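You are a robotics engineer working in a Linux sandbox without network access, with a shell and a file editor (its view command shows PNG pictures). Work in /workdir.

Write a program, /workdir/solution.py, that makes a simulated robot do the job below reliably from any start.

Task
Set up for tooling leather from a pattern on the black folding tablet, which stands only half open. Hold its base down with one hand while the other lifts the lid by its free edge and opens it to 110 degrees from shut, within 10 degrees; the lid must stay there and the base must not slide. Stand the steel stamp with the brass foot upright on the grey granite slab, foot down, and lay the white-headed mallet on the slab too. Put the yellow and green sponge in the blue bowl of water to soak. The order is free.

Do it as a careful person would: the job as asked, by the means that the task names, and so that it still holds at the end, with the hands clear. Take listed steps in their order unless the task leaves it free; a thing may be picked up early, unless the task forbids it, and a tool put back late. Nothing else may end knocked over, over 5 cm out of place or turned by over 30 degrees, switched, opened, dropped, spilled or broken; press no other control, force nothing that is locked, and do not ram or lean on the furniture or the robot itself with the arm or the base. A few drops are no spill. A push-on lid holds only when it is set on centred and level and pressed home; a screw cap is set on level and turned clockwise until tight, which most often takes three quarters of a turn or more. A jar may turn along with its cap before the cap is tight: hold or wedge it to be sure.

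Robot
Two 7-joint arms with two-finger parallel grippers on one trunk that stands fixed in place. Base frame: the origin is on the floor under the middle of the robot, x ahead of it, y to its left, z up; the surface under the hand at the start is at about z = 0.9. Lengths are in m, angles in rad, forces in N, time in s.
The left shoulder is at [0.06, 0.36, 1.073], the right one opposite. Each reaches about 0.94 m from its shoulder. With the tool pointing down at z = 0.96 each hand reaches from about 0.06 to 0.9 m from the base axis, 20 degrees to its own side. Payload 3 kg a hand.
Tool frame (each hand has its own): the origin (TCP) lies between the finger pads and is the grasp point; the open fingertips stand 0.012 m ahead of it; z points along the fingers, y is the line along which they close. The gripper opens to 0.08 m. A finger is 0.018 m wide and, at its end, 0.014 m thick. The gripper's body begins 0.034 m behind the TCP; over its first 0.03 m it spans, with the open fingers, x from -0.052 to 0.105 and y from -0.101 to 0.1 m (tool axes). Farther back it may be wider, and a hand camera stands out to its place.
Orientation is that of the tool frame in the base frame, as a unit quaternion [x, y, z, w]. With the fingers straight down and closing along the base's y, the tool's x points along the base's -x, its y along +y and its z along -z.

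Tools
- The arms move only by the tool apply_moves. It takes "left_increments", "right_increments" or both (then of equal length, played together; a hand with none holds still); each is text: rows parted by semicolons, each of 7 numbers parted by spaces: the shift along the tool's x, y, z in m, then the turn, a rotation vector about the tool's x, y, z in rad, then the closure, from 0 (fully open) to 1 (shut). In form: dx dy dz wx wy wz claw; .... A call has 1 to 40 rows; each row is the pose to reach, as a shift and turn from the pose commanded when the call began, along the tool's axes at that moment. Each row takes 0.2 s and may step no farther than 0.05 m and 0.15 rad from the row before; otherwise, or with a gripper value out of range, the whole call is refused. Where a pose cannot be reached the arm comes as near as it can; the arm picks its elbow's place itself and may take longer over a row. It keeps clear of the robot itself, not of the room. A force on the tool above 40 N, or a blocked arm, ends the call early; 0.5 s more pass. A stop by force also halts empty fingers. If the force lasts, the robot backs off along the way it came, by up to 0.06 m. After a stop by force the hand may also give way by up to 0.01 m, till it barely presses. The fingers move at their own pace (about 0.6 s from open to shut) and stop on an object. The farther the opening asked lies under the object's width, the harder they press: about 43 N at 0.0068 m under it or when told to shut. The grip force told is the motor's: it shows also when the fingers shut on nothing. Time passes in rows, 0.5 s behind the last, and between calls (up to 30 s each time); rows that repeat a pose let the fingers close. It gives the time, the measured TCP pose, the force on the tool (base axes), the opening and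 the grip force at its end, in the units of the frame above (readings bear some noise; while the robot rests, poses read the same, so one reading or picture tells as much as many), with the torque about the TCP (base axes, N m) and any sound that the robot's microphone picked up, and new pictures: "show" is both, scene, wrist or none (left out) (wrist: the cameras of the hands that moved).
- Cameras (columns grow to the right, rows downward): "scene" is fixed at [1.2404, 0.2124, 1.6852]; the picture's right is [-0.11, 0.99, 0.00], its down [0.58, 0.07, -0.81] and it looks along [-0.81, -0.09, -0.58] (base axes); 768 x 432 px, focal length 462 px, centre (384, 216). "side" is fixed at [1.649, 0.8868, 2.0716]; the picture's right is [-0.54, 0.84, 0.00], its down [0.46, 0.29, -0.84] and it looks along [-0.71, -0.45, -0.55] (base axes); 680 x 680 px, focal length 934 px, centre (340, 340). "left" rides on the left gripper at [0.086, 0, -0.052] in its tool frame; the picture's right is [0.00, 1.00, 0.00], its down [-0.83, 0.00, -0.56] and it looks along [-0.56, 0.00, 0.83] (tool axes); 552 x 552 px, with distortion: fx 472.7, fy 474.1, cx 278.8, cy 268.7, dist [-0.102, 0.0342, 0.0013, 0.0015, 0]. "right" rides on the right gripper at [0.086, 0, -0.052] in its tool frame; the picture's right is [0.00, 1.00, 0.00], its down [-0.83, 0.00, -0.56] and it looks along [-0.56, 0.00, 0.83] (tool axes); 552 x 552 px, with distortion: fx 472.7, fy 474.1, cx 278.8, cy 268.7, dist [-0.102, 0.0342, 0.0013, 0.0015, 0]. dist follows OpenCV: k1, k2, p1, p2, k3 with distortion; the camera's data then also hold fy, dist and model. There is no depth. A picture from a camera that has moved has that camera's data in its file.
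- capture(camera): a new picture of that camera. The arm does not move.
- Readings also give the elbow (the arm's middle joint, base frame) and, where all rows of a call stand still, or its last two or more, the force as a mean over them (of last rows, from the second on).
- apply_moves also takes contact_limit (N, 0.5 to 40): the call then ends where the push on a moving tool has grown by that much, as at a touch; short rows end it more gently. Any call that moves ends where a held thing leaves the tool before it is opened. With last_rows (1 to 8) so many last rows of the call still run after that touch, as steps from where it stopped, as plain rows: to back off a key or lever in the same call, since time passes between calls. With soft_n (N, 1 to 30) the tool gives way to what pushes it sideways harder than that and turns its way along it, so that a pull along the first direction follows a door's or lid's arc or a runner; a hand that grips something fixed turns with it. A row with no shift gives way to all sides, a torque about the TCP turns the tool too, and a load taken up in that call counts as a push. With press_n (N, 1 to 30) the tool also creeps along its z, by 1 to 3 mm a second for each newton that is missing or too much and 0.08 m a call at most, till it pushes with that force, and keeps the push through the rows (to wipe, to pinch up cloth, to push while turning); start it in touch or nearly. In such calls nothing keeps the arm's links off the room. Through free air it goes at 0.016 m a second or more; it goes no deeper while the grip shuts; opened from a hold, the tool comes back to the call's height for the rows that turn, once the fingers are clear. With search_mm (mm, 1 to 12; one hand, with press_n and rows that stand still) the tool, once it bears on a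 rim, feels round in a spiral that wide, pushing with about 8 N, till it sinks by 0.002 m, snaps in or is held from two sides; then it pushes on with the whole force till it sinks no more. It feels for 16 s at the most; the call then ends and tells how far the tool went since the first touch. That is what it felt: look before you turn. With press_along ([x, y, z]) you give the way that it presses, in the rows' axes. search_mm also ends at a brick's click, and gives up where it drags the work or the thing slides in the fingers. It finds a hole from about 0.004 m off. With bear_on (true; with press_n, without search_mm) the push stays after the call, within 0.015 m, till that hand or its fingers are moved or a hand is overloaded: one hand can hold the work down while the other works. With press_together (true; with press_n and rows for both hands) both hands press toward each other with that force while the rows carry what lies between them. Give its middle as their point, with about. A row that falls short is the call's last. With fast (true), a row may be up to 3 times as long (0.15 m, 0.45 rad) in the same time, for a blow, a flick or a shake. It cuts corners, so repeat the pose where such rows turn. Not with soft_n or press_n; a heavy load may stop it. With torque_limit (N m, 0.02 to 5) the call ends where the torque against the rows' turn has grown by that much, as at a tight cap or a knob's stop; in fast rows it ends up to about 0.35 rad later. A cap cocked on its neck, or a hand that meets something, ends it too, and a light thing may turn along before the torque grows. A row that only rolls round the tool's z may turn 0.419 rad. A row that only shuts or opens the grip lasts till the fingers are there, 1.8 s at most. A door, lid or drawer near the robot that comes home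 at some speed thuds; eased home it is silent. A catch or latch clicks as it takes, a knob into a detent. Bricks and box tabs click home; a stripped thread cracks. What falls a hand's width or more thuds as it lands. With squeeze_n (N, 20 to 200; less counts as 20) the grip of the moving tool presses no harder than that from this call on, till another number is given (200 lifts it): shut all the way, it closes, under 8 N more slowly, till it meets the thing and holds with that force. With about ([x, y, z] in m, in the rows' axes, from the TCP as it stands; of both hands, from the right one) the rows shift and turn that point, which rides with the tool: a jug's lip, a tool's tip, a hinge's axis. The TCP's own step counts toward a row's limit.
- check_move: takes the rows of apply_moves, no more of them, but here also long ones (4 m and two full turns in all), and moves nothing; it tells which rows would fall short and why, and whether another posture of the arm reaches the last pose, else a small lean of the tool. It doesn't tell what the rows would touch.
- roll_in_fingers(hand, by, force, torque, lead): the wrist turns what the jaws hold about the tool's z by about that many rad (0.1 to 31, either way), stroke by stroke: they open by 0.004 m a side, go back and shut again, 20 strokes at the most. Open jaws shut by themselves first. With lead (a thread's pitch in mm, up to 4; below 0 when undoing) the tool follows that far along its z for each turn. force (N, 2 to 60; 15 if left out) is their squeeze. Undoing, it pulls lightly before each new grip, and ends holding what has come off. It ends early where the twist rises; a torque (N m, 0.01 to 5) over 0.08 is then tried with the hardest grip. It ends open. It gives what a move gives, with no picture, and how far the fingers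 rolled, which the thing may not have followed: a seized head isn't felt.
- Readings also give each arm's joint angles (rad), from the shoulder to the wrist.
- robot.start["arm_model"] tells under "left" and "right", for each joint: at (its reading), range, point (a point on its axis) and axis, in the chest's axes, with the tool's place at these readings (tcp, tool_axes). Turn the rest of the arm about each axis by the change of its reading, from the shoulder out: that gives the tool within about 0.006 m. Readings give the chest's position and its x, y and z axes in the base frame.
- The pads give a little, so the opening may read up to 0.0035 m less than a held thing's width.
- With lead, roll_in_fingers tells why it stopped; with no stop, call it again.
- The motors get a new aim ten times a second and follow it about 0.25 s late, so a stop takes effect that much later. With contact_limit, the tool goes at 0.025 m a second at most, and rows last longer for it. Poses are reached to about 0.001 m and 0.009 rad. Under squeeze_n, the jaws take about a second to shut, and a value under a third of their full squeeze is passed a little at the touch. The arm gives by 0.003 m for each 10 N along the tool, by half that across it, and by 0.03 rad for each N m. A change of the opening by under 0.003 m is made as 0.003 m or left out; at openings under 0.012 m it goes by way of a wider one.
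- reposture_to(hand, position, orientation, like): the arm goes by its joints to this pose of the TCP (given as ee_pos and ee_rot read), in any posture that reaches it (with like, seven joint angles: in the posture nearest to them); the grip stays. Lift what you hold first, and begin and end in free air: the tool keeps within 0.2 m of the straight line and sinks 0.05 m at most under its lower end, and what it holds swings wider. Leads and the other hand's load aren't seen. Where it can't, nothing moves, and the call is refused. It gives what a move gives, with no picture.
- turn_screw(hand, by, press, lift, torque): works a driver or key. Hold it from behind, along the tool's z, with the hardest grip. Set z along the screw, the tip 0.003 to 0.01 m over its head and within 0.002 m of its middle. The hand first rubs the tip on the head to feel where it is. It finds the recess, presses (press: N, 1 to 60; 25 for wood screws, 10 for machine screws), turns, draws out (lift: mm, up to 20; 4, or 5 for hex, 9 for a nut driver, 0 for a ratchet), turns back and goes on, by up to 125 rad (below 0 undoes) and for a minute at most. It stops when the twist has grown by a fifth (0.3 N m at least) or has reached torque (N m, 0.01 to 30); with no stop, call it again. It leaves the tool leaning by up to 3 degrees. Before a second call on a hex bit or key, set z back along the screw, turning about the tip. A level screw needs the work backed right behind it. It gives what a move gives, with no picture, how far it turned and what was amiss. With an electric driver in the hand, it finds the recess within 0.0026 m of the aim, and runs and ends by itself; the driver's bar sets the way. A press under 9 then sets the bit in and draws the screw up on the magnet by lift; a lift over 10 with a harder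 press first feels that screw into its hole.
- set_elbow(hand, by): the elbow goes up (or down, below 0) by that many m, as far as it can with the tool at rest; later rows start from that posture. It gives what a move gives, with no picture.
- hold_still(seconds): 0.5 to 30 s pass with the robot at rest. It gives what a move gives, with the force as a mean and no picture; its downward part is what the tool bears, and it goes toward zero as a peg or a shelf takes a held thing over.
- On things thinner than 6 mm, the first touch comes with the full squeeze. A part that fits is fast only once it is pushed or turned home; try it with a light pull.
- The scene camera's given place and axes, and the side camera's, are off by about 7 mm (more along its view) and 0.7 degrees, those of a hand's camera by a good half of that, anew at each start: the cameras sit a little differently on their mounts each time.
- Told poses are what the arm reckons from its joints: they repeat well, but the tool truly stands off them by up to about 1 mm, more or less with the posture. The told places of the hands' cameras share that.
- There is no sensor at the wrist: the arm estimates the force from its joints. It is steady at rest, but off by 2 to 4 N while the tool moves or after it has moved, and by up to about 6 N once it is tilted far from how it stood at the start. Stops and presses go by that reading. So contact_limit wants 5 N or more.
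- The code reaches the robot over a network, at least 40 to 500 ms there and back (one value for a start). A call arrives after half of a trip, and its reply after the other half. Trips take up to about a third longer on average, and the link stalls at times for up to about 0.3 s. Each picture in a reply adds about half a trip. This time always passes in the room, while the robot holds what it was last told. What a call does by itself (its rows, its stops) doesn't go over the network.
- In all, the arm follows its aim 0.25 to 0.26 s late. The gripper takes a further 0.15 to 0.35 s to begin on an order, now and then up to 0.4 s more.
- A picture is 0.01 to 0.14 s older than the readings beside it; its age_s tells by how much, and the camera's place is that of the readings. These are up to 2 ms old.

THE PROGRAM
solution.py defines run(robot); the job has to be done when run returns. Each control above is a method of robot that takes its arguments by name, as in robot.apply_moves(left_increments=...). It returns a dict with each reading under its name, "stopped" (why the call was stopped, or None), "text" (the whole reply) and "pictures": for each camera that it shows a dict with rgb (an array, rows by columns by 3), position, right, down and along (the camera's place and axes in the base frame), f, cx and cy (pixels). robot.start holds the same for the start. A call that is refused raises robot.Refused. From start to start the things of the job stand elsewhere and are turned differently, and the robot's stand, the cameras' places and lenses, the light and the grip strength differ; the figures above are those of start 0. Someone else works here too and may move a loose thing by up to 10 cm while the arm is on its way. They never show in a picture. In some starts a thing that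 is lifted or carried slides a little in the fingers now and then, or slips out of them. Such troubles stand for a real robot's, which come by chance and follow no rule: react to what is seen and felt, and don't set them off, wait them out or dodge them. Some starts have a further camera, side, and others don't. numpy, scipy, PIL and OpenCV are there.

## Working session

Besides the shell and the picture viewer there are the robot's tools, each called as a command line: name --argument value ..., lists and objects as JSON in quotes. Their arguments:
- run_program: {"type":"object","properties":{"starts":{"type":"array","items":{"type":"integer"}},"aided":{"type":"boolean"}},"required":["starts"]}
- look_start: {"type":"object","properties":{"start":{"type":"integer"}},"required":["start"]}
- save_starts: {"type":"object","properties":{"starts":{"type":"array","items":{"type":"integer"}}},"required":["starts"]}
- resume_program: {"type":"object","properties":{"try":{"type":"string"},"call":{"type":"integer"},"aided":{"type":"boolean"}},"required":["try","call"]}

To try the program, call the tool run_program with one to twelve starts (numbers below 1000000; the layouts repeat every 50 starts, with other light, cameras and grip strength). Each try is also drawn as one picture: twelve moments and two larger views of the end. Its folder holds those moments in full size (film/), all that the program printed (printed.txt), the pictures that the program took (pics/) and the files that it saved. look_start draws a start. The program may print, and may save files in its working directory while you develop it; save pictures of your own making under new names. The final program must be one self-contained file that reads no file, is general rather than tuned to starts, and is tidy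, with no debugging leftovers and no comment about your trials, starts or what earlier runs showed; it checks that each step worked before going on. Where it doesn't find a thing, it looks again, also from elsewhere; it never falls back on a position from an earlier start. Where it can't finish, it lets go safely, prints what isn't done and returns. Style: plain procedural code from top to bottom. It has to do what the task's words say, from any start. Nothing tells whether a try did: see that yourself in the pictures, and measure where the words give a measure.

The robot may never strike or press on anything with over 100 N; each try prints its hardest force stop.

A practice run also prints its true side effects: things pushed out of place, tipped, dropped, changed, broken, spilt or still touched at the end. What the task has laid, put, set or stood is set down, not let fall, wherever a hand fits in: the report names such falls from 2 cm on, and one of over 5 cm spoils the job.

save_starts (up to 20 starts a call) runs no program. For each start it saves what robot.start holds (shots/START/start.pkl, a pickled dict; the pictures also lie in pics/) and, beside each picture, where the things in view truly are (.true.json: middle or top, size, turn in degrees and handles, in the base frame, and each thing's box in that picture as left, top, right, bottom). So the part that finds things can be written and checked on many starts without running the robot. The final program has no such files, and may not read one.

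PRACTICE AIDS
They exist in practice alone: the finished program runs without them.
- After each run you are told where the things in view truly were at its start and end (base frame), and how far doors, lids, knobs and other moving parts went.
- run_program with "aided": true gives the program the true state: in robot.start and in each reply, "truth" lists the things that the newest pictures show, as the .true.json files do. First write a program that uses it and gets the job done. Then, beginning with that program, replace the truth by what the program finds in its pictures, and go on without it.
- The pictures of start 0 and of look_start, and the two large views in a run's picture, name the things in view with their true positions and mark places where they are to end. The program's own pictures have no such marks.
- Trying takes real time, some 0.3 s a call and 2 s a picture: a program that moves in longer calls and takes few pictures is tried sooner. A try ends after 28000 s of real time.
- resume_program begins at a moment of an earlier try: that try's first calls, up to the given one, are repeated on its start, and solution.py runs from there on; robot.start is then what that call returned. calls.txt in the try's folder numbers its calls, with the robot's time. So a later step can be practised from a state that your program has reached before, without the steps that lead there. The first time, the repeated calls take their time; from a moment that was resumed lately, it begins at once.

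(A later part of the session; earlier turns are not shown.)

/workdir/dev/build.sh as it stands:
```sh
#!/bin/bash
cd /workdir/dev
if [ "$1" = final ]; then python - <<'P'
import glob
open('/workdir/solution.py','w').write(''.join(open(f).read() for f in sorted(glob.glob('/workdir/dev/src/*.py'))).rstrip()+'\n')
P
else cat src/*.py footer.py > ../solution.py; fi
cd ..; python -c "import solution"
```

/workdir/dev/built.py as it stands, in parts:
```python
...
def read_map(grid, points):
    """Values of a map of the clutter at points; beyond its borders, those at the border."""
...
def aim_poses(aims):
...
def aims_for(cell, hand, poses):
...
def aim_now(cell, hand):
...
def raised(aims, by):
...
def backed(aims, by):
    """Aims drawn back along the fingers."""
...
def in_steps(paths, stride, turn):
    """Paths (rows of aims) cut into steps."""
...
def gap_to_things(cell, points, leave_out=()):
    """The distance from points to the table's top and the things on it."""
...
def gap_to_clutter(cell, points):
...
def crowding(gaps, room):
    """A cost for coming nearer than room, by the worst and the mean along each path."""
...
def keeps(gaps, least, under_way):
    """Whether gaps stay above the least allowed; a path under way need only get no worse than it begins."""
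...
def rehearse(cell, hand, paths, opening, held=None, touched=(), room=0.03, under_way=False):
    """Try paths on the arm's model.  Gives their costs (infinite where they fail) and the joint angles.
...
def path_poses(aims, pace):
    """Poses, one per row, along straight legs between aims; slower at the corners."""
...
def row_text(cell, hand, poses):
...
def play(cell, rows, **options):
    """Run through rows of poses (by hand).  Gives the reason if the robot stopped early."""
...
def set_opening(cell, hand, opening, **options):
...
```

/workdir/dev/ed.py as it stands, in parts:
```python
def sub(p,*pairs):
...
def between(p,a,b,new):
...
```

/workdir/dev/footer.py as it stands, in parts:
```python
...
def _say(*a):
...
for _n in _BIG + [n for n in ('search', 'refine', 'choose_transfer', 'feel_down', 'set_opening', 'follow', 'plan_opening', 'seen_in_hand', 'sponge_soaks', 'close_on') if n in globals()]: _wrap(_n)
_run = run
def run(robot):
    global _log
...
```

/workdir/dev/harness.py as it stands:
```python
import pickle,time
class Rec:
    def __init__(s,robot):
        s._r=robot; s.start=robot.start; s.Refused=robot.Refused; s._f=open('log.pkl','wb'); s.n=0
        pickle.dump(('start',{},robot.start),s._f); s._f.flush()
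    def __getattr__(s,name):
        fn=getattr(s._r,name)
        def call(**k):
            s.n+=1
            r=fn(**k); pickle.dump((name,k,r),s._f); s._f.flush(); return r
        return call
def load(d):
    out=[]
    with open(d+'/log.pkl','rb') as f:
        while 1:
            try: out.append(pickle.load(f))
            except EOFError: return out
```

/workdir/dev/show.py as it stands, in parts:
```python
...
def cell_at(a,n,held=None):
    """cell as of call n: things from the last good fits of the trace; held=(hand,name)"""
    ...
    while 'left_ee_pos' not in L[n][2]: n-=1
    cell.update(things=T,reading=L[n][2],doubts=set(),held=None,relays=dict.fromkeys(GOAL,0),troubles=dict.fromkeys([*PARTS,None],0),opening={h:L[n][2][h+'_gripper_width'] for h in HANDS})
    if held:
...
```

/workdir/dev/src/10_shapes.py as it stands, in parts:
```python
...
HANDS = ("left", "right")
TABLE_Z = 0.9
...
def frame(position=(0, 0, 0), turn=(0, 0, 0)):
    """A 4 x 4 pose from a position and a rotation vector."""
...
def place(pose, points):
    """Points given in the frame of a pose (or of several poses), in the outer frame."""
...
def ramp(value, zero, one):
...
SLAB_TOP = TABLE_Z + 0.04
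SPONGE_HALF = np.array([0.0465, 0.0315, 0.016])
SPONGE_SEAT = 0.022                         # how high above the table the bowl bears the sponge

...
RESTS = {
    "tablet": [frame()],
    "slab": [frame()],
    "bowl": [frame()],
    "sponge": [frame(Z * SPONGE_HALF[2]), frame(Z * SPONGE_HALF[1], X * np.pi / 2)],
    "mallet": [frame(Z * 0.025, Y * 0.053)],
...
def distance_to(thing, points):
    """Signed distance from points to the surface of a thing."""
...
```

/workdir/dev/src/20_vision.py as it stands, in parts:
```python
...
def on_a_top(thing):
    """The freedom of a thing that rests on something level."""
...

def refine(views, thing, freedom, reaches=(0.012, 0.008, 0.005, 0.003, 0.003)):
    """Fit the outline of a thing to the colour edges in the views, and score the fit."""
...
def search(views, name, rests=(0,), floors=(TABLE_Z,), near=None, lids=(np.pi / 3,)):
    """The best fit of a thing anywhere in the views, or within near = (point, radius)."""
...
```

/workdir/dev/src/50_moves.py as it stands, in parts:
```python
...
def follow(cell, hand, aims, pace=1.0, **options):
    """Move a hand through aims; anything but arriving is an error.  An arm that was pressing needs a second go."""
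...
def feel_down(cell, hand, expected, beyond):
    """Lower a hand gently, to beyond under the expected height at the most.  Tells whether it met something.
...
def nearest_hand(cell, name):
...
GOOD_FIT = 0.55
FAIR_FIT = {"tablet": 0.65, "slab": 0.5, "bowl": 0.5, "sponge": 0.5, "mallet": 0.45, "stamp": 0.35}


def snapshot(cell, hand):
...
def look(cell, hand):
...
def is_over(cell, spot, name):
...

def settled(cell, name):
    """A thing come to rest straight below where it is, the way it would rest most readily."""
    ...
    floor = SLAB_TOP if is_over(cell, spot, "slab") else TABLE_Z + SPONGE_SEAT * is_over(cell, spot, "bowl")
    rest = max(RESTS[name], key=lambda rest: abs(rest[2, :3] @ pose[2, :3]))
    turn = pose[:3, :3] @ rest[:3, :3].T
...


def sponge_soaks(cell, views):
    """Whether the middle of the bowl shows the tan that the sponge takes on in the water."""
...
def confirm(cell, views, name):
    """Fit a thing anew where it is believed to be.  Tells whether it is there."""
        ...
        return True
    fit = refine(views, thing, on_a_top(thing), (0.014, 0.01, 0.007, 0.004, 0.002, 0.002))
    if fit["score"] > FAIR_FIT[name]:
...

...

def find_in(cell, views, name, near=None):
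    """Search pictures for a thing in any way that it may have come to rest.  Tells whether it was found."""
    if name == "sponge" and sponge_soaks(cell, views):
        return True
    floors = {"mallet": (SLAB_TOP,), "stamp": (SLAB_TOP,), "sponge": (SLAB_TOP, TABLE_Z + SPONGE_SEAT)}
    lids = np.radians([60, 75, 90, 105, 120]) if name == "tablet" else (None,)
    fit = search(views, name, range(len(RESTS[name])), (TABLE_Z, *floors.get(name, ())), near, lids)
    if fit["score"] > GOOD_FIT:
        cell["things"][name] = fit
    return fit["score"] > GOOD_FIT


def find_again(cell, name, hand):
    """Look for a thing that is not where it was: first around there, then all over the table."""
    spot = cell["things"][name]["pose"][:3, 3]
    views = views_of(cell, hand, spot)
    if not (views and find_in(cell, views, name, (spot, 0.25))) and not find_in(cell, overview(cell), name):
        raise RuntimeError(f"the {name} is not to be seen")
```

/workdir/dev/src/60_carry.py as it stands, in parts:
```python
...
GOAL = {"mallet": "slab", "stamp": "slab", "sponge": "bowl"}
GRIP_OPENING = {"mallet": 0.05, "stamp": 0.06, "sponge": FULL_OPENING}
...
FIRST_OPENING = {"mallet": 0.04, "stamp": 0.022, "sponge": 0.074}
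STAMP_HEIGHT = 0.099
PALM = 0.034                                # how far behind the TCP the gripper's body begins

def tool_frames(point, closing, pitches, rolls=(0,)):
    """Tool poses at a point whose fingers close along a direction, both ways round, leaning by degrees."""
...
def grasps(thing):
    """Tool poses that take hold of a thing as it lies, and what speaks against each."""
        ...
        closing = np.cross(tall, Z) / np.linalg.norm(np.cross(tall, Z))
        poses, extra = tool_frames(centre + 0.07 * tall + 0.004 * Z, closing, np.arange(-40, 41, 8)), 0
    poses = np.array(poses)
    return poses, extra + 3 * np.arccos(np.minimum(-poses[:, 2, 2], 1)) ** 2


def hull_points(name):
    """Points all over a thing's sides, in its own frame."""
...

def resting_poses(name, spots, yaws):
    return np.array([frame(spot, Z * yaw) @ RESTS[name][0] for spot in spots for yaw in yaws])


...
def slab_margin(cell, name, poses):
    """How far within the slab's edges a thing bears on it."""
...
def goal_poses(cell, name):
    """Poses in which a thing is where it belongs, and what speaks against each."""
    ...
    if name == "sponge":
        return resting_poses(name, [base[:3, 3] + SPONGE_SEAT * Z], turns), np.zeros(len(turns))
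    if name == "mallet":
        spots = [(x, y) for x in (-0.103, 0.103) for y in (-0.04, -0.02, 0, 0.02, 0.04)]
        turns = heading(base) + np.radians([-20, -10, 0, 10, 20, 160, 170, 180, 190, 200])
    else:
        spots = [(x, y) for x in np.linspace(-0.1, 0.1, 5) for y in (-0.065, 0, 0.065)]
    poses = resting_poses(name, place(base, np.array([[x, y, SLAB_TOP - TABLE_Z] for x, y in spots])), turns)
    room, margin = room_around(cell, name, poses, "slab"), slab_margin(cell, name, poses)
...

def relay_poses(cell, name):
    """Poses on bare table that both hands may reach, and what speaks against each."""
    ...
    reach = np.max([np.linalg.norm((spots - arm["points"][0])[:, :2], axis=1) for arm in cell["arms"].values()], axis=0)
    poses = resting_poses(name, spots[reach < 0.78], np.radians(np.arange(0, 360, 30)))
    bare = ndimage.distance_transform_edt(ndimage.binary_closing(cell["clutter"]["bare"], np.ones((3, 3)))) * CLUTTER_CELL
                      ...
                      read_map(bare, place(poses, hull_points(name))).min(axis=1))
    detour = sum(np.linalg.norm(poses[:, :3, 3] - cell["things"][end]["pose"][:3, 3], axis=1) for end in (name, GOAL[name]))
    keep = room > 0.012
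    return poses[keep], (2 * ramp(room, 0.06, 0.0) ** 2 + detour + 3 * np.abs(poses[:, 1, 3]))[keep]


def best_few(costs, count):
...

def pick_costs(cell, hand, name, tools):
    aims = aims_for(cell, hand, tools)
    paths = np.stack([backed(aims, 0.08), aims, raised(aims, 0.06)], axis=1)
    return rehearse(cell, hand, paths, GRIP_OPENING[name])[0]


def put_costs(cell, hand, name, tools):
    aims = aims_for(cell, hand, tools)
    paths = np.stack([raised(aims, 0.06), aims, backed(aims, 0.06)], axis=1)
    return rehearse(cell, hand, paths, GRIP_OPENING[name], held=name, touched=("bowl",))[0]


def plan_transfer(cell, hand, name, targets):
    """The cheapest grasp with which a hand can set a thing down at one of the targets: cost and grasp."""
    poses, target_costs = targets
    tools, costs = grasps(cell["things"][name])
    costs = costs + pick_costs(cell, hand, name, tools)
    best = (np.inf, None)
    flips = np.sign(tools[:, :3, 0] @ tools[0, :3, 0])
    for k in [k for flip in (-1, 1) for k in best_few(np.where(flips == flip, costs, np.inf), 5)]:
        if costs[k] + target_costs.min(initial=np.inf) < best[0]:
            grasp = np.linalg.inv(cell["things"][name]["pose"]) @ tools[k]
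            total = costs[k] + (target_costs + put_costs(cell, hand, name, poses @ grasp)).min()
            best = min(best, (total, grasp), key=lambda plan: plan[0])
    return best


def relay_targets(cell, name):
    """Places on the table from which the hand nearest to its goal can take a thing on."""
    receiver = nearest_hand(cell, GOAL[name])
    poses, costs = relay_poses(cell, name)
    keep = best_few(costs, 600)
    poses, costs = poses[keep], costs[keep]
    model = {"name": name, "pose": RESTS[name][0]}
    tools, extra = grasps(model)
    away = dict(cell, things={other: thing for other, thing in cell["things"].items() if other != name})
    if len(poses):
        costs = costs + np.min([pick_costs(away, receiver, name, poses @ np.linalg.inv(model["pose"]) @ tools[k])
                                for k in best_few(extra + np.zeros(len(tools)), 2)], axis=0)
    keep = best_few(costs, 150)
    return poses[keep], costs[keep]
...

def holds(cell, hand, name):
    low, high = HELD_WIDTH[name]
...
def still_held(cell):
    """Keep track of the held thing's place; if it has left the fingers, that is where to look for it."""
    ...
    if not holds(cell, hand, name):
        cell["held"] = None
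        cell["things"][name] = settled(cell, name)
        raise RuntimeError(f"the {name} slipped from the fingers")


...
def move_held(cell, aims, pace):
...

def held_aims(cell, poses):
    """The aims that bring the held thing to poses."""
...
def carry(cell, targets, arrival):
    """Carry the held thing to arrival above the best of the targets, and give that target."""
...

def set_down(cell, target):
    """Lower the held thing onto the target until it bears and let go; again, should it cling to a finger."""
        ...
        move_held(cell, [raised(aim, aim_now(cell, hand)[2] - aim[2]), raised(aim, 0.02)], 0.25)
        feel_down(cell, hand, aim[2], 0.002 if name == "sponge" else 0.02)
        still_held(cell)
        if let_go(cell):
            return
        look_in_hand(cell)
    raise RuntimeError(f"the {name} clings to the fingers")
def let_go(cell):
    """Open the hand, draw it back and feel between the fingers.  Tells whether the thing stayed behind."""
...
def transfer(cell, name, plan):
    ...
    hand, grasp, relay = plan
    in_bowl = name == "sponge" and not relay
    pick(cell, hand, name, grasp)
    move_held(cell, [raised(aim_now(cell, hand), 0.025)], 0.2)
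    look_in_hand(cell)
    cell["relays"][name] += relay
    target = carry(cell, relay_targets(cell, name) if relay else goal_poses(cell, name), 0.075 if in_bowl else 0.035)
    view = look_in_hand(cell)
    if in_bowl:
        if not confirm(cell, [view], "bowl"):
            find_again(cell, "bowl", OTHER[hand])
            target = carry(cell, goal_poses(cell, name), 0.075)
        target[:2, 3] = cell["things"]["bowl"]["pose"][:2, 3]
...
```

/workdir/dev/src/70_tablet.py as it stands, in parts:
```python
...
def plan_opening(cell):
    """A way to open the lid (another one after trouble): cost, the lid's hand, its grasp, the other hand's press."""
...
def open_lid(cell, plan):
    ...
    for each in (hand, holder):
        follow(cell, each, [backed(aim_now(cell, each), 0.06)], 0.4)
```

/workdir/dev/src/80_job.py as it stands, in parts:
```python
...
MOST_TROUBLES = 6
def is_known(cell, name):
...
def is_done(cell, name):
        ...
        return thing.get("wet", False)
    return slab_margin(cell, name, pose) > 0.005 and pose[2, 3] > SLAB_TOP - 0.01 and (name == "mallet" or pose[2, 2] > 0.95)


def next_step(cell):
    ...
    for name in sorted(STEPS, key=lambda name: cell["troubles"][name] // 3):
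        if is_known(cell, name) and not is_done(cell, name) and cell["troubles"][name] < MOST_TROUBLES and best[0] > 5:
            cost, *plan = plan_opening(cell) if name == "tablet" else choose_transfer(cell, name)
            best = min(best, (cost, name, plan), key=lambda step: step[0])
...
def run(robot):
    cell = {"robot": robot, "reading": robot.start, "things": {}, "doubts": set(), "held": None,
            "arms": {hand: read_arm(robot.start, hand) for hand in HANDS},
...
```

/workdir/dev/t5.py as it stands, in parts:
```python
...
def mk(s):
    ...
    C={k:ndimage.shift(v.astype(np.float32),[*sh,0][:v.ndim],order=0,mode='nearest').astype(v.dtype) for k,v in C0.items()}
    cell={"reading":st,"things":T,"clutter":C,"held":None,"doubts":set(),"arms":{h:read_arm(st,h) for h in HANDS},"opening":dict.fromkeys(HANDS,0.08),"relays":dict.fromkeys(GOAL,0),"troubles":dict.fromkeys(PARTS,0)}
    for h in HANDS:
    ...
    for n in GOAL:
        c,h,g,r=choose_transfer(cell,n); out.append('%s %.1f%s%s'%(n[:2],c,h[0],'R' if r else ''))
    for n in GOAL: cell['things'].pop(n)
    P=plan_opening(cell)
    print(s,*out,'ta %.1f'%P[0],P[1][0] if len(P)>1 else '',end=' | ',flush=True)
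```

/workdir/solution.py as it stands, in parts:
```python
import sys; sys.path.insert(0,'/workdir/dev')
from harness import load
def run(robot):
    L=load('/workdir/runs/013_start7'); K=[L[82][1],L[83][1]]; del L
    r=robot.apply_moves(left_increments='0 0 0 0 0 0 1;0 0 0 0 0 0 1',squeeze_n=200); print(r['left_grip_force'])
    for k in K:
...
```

```bash
cd /workdir/dev; python - <<'E'
from ed import *
sub('10_shapes.py',('SPONGE_SEAT = 0.022                         # how high','SPONGE_SEAT = 0.026                         # how high'))
sub('20_vision.py',('''def refine(views,''','''def adrift(thing):
    """The freedom of a thing that may lie any way."""
    return frame(thing["pose"][:3, 3]), np.array([0.05, 0.05, 0.05, 0.4, 0.4, 0.4, 0])


def refine(views,'''))
between('50_moves.py','def find_in(','def find_again(','''def find_in(cell, views, name, near=None):
    """Search pictures for a thing in any way that it may have come to rest.  Tells whether it was found."""
    if name == "sponge" and sponge_soaks(cell, views):
        return True
    floors = {"mallet": (SLAB_TOP,), "stamp": (SLAB_TOP,), "sponge": (SLAB_TOP, TABLE_Z + SPONGE_SEAT)}
    lid = cell["things"].get(name, {}).get("lid", np.pi / 3)
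    fit = search(views, name, range(len(RESTS[name])), (TABLE_Z, *floors.get(name, ())), near, (lid,))
    if "pose" in fit:
        starts = [dict(fit, lid=angle) for angle in np.radians(np.arange(30, 135, 5))] if name == "tablet" else [fit]
        others = [refine(views, start, (adrift if name in floors else on_a_top)(fit), WIDE_REACHES) for start in starts]
        other = max(others, key=lambda other: other["score"])
        fit = other if other["score"] > fit["score"] + 0.06 else fit
    if fit["score"] > GOOD_FIT:
        cell["things"][name] = fit
    return fit["score"] > GOOD_FIT


''')
sub('50_moves.py',('''refine(views, thing, on_a_top(thing), (0.014, 0.01, 0.007, 0.004, 0.002, 0.002))''','''refine(views, thing, on_a_top(thing), WIDE_REACHES)'''),
 ('''"mallet": 0.45, "stamp": 0.35}
''','''"mallet": 0.45, "stamp": 0.35}
WIDE_REACHES = (0.014, 0.014, 0.01, 0.007, 0.004, 0.002, 0.002)
'''))
sub('60_carry.py',
('''        poses, extra = tool_frames(centre + 0.07 * tall + 0.004 * Z, closing, np.arange(-40, 41, 8)), 0
    poses = np.array(poses)
    return poses, extra + 3 * np.arccos(np.minimum(-poses[:, 2, 2], 1)) ** 2
''','''        poses = tool_frames(centre + 0.07 * tall + 0.005 * Z, closing, np.arange(-40, 41, 10))
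        poses, extra = [tool for tool in poses if tool[:3, 2] @ tall < 0.15], 0
    return np.array(poses), extra + np.zeros(len(poses))
'''),
('''def resting_poses(name, spots, yaws):
    return np.array([frame(spot, Z * yaw) @ RESTS[name][0] for spot in spots for yaw in yaws])
''','''def resting_poses(rest, spots, yaws):
    return np.array([frame(spot, Z * yaw) @ rest for spot in spots for yaw in yaws])
'''),
('''        return resting_poses(name, [base[:3, 3] + SPONGE_SEAT * Z], turns), np.zeros(len(turns))
''','''        # Level, it would hang on the bowl's wall just above the water, so one end is dipped.
        dipped = RESTS[name][0] @ frame(turn=Y * 0.2)
        return resting_poses(dipped, [base[:3, 3] + SPONGE_SEAT * Z], turns), np.zeros(len(turns))
'''),
('''resting_poses(name, place(base, np.array([[x, y, SLAB_TOP - TABLE_Z] for x, y in spots])), turns)''','''resting_poses(RESTS[name][0], place(base, np.array([[x, y, SLAB_TOP - TABLE_Z] for x, y in spots])), turns)'''),
('''    if name == "mallet":
        middle = place(poses, np.array([[0.1, 0, 0]]))[:, 0] - base[:3, 3]
        costs -= 10 * np.abs(middle @ base[:3, 1])
''','''    if name == "mallet":
        # The mallet keeps to one side, if it can to the side from which the stamp does not come.
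        middle = place(poses, np.array([[0.1, 0, 0]]))[:, 0] - base[:3, 3]
        stamp = cell["things"].get("stamp", {"pose": frame()})["pose"][:3, 3] - base[:3, 3]
        costs += 8 * middle @ stamp / np.linalg.norm(stamp) - 10 * np.abs(middle @ base[:3, 1])
'''),
('def relay_poses(cell, name):','def relay_poses(cell, name, rest):'),
('resting_poses(name, spots[reach < 0.78]','resting_poses(rest, spots[reach < 0.78]'),
)
between('60_carry.py','def pick_costs(','def holds(','''def pick_costs(cell, hand, name, tools):
    aims = aims_for(cell, hand, tools)
    paths = np.stack([backed(aims, 0.08), aims, raised(aims, 0.06)], axis=1)
    touched = ("bowl",) if is_over(cell, tools[0, :3, 3], "bowl") else ()
    return rehearse(cell, hand, paths, GRIP_OPENING[name], touched=touched)[0] + 2 * np.sum(aims[:, 3:5] ** 2, axis=1)


def put_costs(cell, hand, name, tools):
    aims = aims_for(cell, hand, tools)
    paths = np.stack([raised(aims, 0.06), aims, backed(aims, 0.06)], axis=1)
    costs = rehearse(cell, hand, paths, GRIP_OPENING[name], held=name, touched=("bowl",))[0]
    return costs + np.sum(aims[:, 3:5] ** 2, axis=1)


def least_put_cost(cell, hand, name, targets, grasp):
    poses, costs = targets
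    return (costs + put_costs(cell, hand, name, poses @ grasp)).min() if len(poses) else np.inf


def held_aims(cell, poses):
    """The aims that bring the held thing to poses."""
    return aims_for(cell, cell["held"]["hand"], poses @ np.linalg.inv(cell["held"]["seat"]))


def carry_costs(cell, paths, load):
    """What speaks against carrying a load (points in the tool frame) along each path.

    A path is the better the less of it leads over other things, onto which the load could fall.
    """
    hand, name = cell["held"]["hand"], cell["held"]["name"]
    costs = rehearse(cell, hand, paths, GRIP_OPENING[name], held=name, room=0.04, under_way=True)[0]
    points = place(aim_poses(in_steps(paths, 0.025, 0.15)), load)
    gaps = gap_to_things(cell, points, (name,)).min(axis=2)
    costs += 2 * crowding(gaps, 0.03) + 2 * crowding(gap_to_clutter(cell, points).min(axis=2), 0.03)
    under = points.mean(axis=2) * [1, 1, 0] + Z * (TABLE_Z + 0.005)
    risk = np.min([distance_to(thing, under) for other, thing in cell["things"].items()
                   if other not in (name, "slab", GOAL[name])] + [gap_to_clutter(cell, under)], axis=0)
    off_table = read_map(cell["clutter"]["bare"].astype(float), under) < 0.5
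    costs += 3 * np.mean(ramp(risk, 0.06, 0.0), axis=1) + 2 * np.mean(off_table, axis=1)
    costs += np.linalg.norm(np.diff(paths[..., :3], axis=1), axis=2).sum(axis=1)
    return np.where(keeps(gaps, 0.004, True), costs, np.inf)


def carry_route(cell, goal):
    """A low and clear way for the held thing from where it is to a little above an aim: cost and aims."""
    start = aim_now(cell, cell["held"]["hand"])
    arrival = 0.07 if is_over(cell, goal, "bowl") else 0.035
    along = goal[:2] - start[:2]
    aside = np.array([-along[1], along[0], 0, 0, 0, 0]) / (np.linalg.norm(along) + 1e-6)
    load = place(cell["held"]["seat"], hull_points(cell["held"]["name"]))
    ground = start[2] - place(aim_poses(start), load)[:, 2].min() + TABLE_Z
    swerves = np.array([-0.2, -0.1, -0.04, 0, 0.04, 0.1, 0.2])
    best = (np.inf, None)
    for lift in (0.035, 0.07, 0.13, 0.2, 0.29):
        height = ground + lift
        paths = np.array([[raised(start, max(height - start[2], 0)), start + 0.25 * (goal - start) + first * aside,
                           start + 0.65 * (goal - start) + second * aside, raised(goal, max(height - goal[2], arrival))]
                          for first in swerves for second in swerves])
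        paths[:, 1:3, 2] = height, max(height, goal[2] + arrival - 0.02)
        if 8 * lift < best[0]:
            costs = carry_costs(cell, paths, load) + 8 * lift
            best = min(best, (costs.min(), paths[np.argmin(costs)]), key=lambda route: route[0])
    return best


def plan_carry(cell, targets, count=3):
    """The best of a few ways to carry the held thing to one of the targets: cost, aims and target."""
    hand, name = cell["held"]["hand"], cell["held"]["name"]
    poses, costs = targets
    routes = []
    if len(poses):
        aims = held_aims(cell, poses)
        costs = costs + put_costs(cell, hand, name, aim_poses(aims)) + 0.15 * np.abs(aims[:, 5] - aim_now(cell, hand)[5])
        for k in best_few(costs, 3 * count):
            if len(routes) < count:
                cost, route = carry_route(cell, aims[k])
                routes += [(cost / 2 + costs[k], route, poses[k])] if np.isfinite(cost) else []
    return min(routes, key=lambda route: route[0], default=(np.inf, None, None))


def as_if_lifted(cell, hand, name, grasp):
    """The cell as it would be with a thing just lifted."""
    aim = aims_for(cell, hand, cell["things"][name]["pose"] @ grasp)
    path = np.array([backed(aim, 0.08), aim, raised(aim, FIRST_LIFT)])
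    tool = aim_poses(path[-1])
    reading = {hand + "_joint angles": rehearse(cell, hand, path[None], GRIP_OPENING[name])[1][0, -1],
               hand + "_ee_pos": tool[:3, 3], hand + "_ee_rot": Rotation.from_matrix(tool[:3, :3]).as_quat()}
    return dict(cell, reading={**cell["reading"], **reading}, held={"hand": hand, "name": name, "seat": np.linalg.inv(grasp)})


def plan_transfer(cell, hand, name, targets):
    """The cheapest grasp with which a hand can bring a thing to one of the targets: cost and grasp."""
    tools, costs = grasps(cell["things"][name])
    costs = costs + pick_costs(cell, hand, name, tools)
    flips = np.sign(tools[:, :3, 0] @ tools[0, :3, 0])
    chosen = [k for flip in (-1, 1) for k in best_few(np.where(flips == flip, costs, np.inf), 5)]
    costs, options = costs[chosen], np.linalg.inv(cell["things"][name]["pose"]) @ tools[chosen]
    bounds = costs + [least_put_cost(cell, hand, name, targets, grasp) for grasp in options]
    best = (np.inf, None)
    for k in best_few(bounds, 4):
        if bounds[k] + 1 < best[0]:
            total = costs[k] + plan_carry(as_if_lifted(cell, hand, name, options[k]), targets, 1)[0]
            best = min(best, (total, options[k]), key=lambda plan: plan[0])
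    return best


def relay_targets(cell, name):
    """Poses on the table, upright or as it lies, from which the hand nearest to its goal can take a thing on."""
    receiver, goals = nearest_hand(cell, GOAL[name]), goal_poses(cell, name)
    away = dict(cell, things={other: thing for other, thing in cell["things"].items() if other != name})
    targets = []
    for rest in RESTS[name][:rest_of(cell["things"][name]) + 1]:
        poses, costs = relay_poses(cell, name, rest, 600)
        tools, extra = grasps({"name": name, "pose": rest})
        chosen = best_few(extra - tools[:, 2, 2].round(3) * -1, 10)
        options = np.linalg.inv(rest) @ tools[chosen]
        onward = np.array([least_put_cost(cell, receiver, name, goals, grasp) for grasp in options])
        if len(poses) and np.isfinite(onward).any():
            costs = costs + np.min([onward[k] + pick_costs(away, receiver, name, poses @ options[k])
                                    for k in best_few(onward, 3)], axis=0)
            targets += [(poses[k], costs[k]) for k in best_few(costs, 100)]
    return np.array([pose for pose, _ in targets]), np.array([cost for _, cost in targets])


def choose_transfer(cell, name):
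    """Which hand takes a thing, how, and whether to the table for a new grip: cost, hand, grasp, relay."""
    goals = goal_poses(cell, name)
    plans = [(*plan_transfer(cell, hand, name, goals), hand, False) for hand in HANDS]
    if min(plan[0] for plan in plans) > EASY_COST:
        targets = relay_targets(cell, name)
        for hand in HANDS:
            cost, grasp = plan_transfer(cell, hand, name, targets)
            plans.append((cost + 1.5 + 3 * cell["relays"][name], grasp, hand, True))
    cost, grasp, hand, relay = min(plans, key=lambda plan: plan[0])
    return cost, hand, grasp, relay


''')
s=open('src/60_carry.py').read()
i=s.rindex('def held_aims('); j=s.index('def set_down(')
s=s[:i]+'''def carry(cell, targets):
    """Carry the held thing to a little above the best of the targets, and give that target."""
    cost, route, target = plan_carry(cell, targets)
    if not np.isfinite(cost):
        raise RuntimeError(f"there is no clear way for the {cell['held']['name']}")
    move_held(cell, route, 0.55)
    return target


'''+s[j:]
open('src/60_carry.py','w').write(s)
sub('60_carry.py',
('chosen = best_few(extra - tools[:, 2, 2].round(3) * -1, 10)','chosen = best_few(extra + tools[:, 2, 2], 10)'),
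('''def relay_poses(cell, name, rest):
    """Poses on bare table that both hands may reach, and what speaks against each."""''','''def relay_poses(cell, name, rest, count, haste=1):
    """The best poses on bare table that both hands may reach, and what speaks against each."""'''),
('''    detour = sum(np.linalg.norm(poses[:, :3, 3] - cell["things"][end]["pose"][:3, 3], axis=1) for end in (name, GOAL[name]))
    keep = room > 0.012
    return poses[keep], (2 * ramp(room, 0.06, 0.0) ** 2 + detour + 3 * np.abs(poses[:, 1, 3]))[keep]
''','''    first, second = (np.linalg.norm(poses[:, :3, 3] - cell["things"][end]["pose"][:3, 3], axis=1) for end in (name, GOAL[name]))
    costs = 2 * ramp(room, 0.06, 0.0) ** 2 + haste * first + second + 3 * np.abs(poses[:, 1, 3])
    keep = best_few(np.where(room > 0.012, costs, np.inf), count)
    return poses[keep], costs[keep]
'''),
('''        poses, costs = relay_poses(cell, name)
        costs = costs + 10 * np.linalg.norm(poses[:, :3, 3] - cell["things"][name]["pose"][:3, 3], axis=1)
        keep = best_few(costs, 200)
        set_down(cell, carry(cell, (poses[keep], costs[keep]), 0.035))
''','''        set_down(cell, carry(cell, relay_poses(cell, name, RESTS[name][rest_of(cell["things"][name])], 200, haste=10)))
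'''),
('''    move_held(cell, [raised(aim_now(cell, hand), 0.025)], 0.2)''','''    move_held(cell, [raised(aim_now(cell, hand), FIRST_LIFT)], 0.2)'''),
('''    cell["relays"][name] += relay
    target = carry(cell, relay_targets(cell, name) if relay else goal_poses(cell, name), 0.075 if in_bowl else 0.035)
''','''    relay = relay or not np.isfinite(plan_carry(cell, goal_poses(cell, name), 2)[0])
    cell["relays"][name] += relay
    target = carry(cell, relay_targets(cell, name) if relay else goal_poses(cell, name))
'''),
('''    in_bowl = name == "sponge" and not relay
''',''),
('''    if in_bowl:
''','''    if name == "sponge" and not relay:
'''),
('carry(cell, goal_poses(cell, name), 0.075)','carry(cell, goal_poses(cell, name))'),
('''        feel_down(cell, hand, aim[2], 0.002 if name == "sponge" else 0.02)
        still_held(cell)
        if let_go(cell):
            return
''','''        touched = feel_down(cell, hand, aim[2], 0.004 if name == "sponge" else 0.02)
        still_held(cell)
        if not touched and name != "sponge":
            cell["doubts"].add(GOAL[name])
            raise RuntimeError(f"nothing was felt under the {name}")
        if let_go(cell):
            cell["fallen"].discard(name)
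            return
'''),
('''        cell["held"] = None
        cell["things"][name] = settled(cell, name)
''','''        cell["held"] = None
        cell["fallen"].add(name)
        cell["things"][name] = settled(cell, name)
'''),
('''STAMP_HEIGHT = 0.099
''','''FIRST_LIFT = 0.025
EASY_COST = 5                               # no other way is sought for a step that costs less than this
STAMP_HEIGHT = 0.099
'''))
sub('50_moves.py',('''def settled(cell, name):''','''def rest_of(thing):
    """The number of the rest that comes nearest to how a thing is turned."""
    return np.argmax([abs(rest[2, :3] @ thing["pose"][2, :3]) for rest in RESTS[thing["name"]]])


def settled(cell, name):'''),
('''max(RESTS[name], key=lambda rest: abs(rest[2, :3] @ pose[2, :3]))''','''RESTS[name][rest_of(cell["things"][name])]'''))
sub('70_tablet.py',('''        follow(cell, each, [backed(aim_now(cell, each), 0.06)], 0.4)
''','''        follow(cell, each, [backed(aim_now(cell, each), 0.06)], 0.4)
    if not confirm(cell, [look(cell, each) for each in HANDS], "tablet"):
        raise RuntimeError("the lid did not stay")
'''))
sub('80_job.py',('"doubts": set(), "held": None,','"doubts": set(), "fallen": set(), "held": None,'),
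('''    return slab_margin(cell, name, pose) > 0.005 and pose[2, 3] > SLAB_TOP - 0.01 and (name == "mallet" or pose[2, 2] > 0.95)
''','''    on_slab = slab_margin(cell, name, pose) > 0.005 and pose[2, 3] > SLAB_TOP - 0.01
    return on_slab and name not in cell["fallen"] and (name == "mallet" or pose[2, 2] > 0.95)
'''),
('''        if is_known(cell, name) and not is_done(cell, name) and cell["troubles"][name] < MOST_TROUBLES and best[0] > 5:
''','''        is_open = is_known(cell, name) and not is_done(cell, name) and cell["troubles"][name] < MOST_TROUBLES
        if is_open and best[0] > 2 * EASY_COST:
'''))
E
sed -i 's/"doubts":set(),/"doubts":set(),"fallen":set(),/' t5.py; sed -i 's/doubts=set(),/doubts=set(),fallen=set(),/' show.py
python - <<'E'
s=open('/workdir/dev/t5.py').read()
s=s.replace("c,h,g,r=choose_transfer(cell,n); out.append('%s %.1f%s%s'%(n[:2],c,h[0],'R' if r else ''))","t=time.time(); c,h,g,r=choose_transfer(cell,n); out.append('%s %.1f%s%s(%d)'%(n[:2],c,h[0],'R' if r else '',time.time()-t))")
s=s.replace("P=plan_opening(cell)\n","P=plan_opening(cell) if len(sys.argv)>3 else (0,)\n")
open('/workdir/dev/t5.py','w').write(s)
E
nproc; (OMP_NUM_THREADS=1 python t5.py 0 25 > o1.txt 2>&1 &  sleep 2; OMP_NUM_THREADS=1 python t5.py 25 50 > o2.txt 2>&1; wait); cat o1.txt o2.txt | sed 's/ ta 0.0 //g' | cut -c1-3000
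```

```text
2
0 ma 1.4r(2) st 1.0l(2) sp 4.4l(1) | 1 ma 0.6r(2) st 1.0r(2) sp 2.6r(5) | 2 ma 0.4l(2) st 1.0l(2) sp 4.2rR(4) | 3 ma 4.7rR(2) st 1.1l(2) sp 4.5rR(5) | 4 ma 1.8l(1) st 1.3l(1) sp 2.2l(1) | 5 ma 0.5l(2) st 1.1l(2) sp 5.9l(7) | 6 ma 2.0r(1) st 1.3r(2) sp 4.2rR(3) | 7 ma 0.6l(3) st 1.0r(2) sp 4.7rR(3) | 8 ma 1.8l(3) st 1.1r(2) sp 4.2rR(5) | 9 ma 2.7rR(3) st 1.2r(2) sp 3.9rR(3) | 10 ma 4.0rR(12) st 1.0l(2) sp 1.8r(5) | 11 ma 1.1r(1) st 1.1r(3) sp 3.6rR(3) | 12 ma 0.9l(1) st 1.1l(2) sp 2.1r(5) | 13 ma 2.2r(2) st 1.1l(2) sp 2.4r(3) | 14 ma 3.8rR(16) st 1.3r(3) sp 1.9r(5) | 15 ma 5.5rR(2) st 1.2l(2) sp 4.1r(5) | 16 ma 0.6l(3) st 1.1l(3) sp 3.9rR(3) | 17 ma 3.3l(2) st 1.2l(2) sp 4.0rR(2) | 18 ma 1.2r(3) st 1.0r(3) sp 4.7rR(6) | 19 ma 0.1l(2) st 1.3l(3) sp 4.2rR(6) | 20 ma 0.2l(2) st 1.2l(2) sp 4.2rR(5) | 21 ma 3.6l(9) st 1.0r(3) sp 4.9rR(7) | 22 ma 3.8rR(17) st 1.0r(3) sp 2.4r(3) | 23 ma 0.6l(1) st 1.0l(3) sp 2.5r(5) | 24 ma 2.3r(4) st 1.3r(2) sp 4.4rR(7) | 25 ma 1.5r(1) st 1.1l(2) sp 3.5rR(2) | 26 ma 4.3rR(5) st 1.0r(2) sp 5.3rR(15) | 27 ma 3.1l(2) st 2.2l(1) sp 3.4r(4) | 28 ma 4.1rR(9) st 1.4l(3) sp 3.0r(5) | 29 ma 0.7l(1) st 1.3r(2) sp 1.8r(4) | 30 ma 2.9rR(3) st 1.1l(2) sp 4.0r(1) | 31 ma 2.8l(1) st 1.1l(2) sp 3.5rR(3) | 32 ma 2.8rR(2) st 1.2l(2) sp 1.1r(1) | 33 ma 2.4l(4) st 1.0r(3) sp 4.7rR(8) | 34 ma 0.3l(3) st 1.0r(3) sp 4.4rR(5) | 35 ma 1.7l(3) st 1.1l(2) sp 4.3rR(6) | 36 ma 0.2l(1) st 1.1l(1) sp 4.3rR(3) | 37 ma -0.0l(2) st 1.0r(2) sp 2.0r(4) | 38 ma 0.2l(1) st 1.3l(2) sp 4.8rR(7) | 39 ma 2.3rR(3) st 1.0l(1) sp 4.0rR(5) | 40 ma 0.4l(1) st 1.0l(2) sp 4.3l(1) | 41 ma 1.5r(1) st 1.1l(2) sp 3.1r(3) | 42 ma 0.6r(1) st 1.0r(3) sp 4.7rR(8) | 43 ma 0.0l(2) st 1.4r(3) sp 5.0rR(7) | 44 ma 2.1r(1) st 1.1l(2) sp 8.0rR(7) | 45 ma 1.5r(1) st 1.3l(3) sp 2.0r(5) | 46 ma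 1.3r(2) st 1.0r(3) sp 4.1rR(3) | 47 ma 0.4l(3) st 1.0r(3) sp 4.2rR(6) | 48 ma 0.1l(2) st 1.2l(2) sp 4.7rR(7) | 49 ma 0.0l(2) st 1.3l(3) sp 3.0l(3) | 
```

```bash
cd /workdir/dev; python - <<'E'
s=open('footer.py').read()
s=s.replace("_run = run\n",'''# practice only: let go of a thing on purpose in mid-carry, to exercise the recovery
import json as _json, os as _os
_inj = _json.load(open('/workdir/dev/inject.json')).get(_os.getcwd().split('start')[-1])
_move_held = move_held
def move_held(cell, aims, pace):
    global _inj
    if not (_inj and pace == 0.55 and cell['held']['name'] == _inj[0]): return _move_held(cell, aims, pace)
    hand = cell['held']['hand']; poses = path_poses([aim_now(cell, hand), *aims], pace); k = max(int(len(poses) * _inj[1]), 5); _inj = None
    if k > 20: play(cell, {hand: poses[:k - 12]}); poses = poses[k - 12:]; k = 12
    rows = row_text(cell, hand, poses[:k + 3]).split(';'); wide = 1 - (cell['reading'][hand + '_gripper_width'] + 0.03) / 0.08
    cell['reading'] = cell['robot'].apply_moves(**{hand + '_increments': ';'.join(r if i < k - 1 else r.rsplit(' ', 1)[0] + ' %.3f' % max(wide, 0) for i, r in enumerate(rows))})
    set_opening(cell, hand, cell['opening'][hand]); _say('INJECTED slip'); still_held(cell)
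_run = run
''')
open('footer.py','w').write(s)
E
echo '{}' > inject.json; ./build.sh
```

```text
(no output)
```

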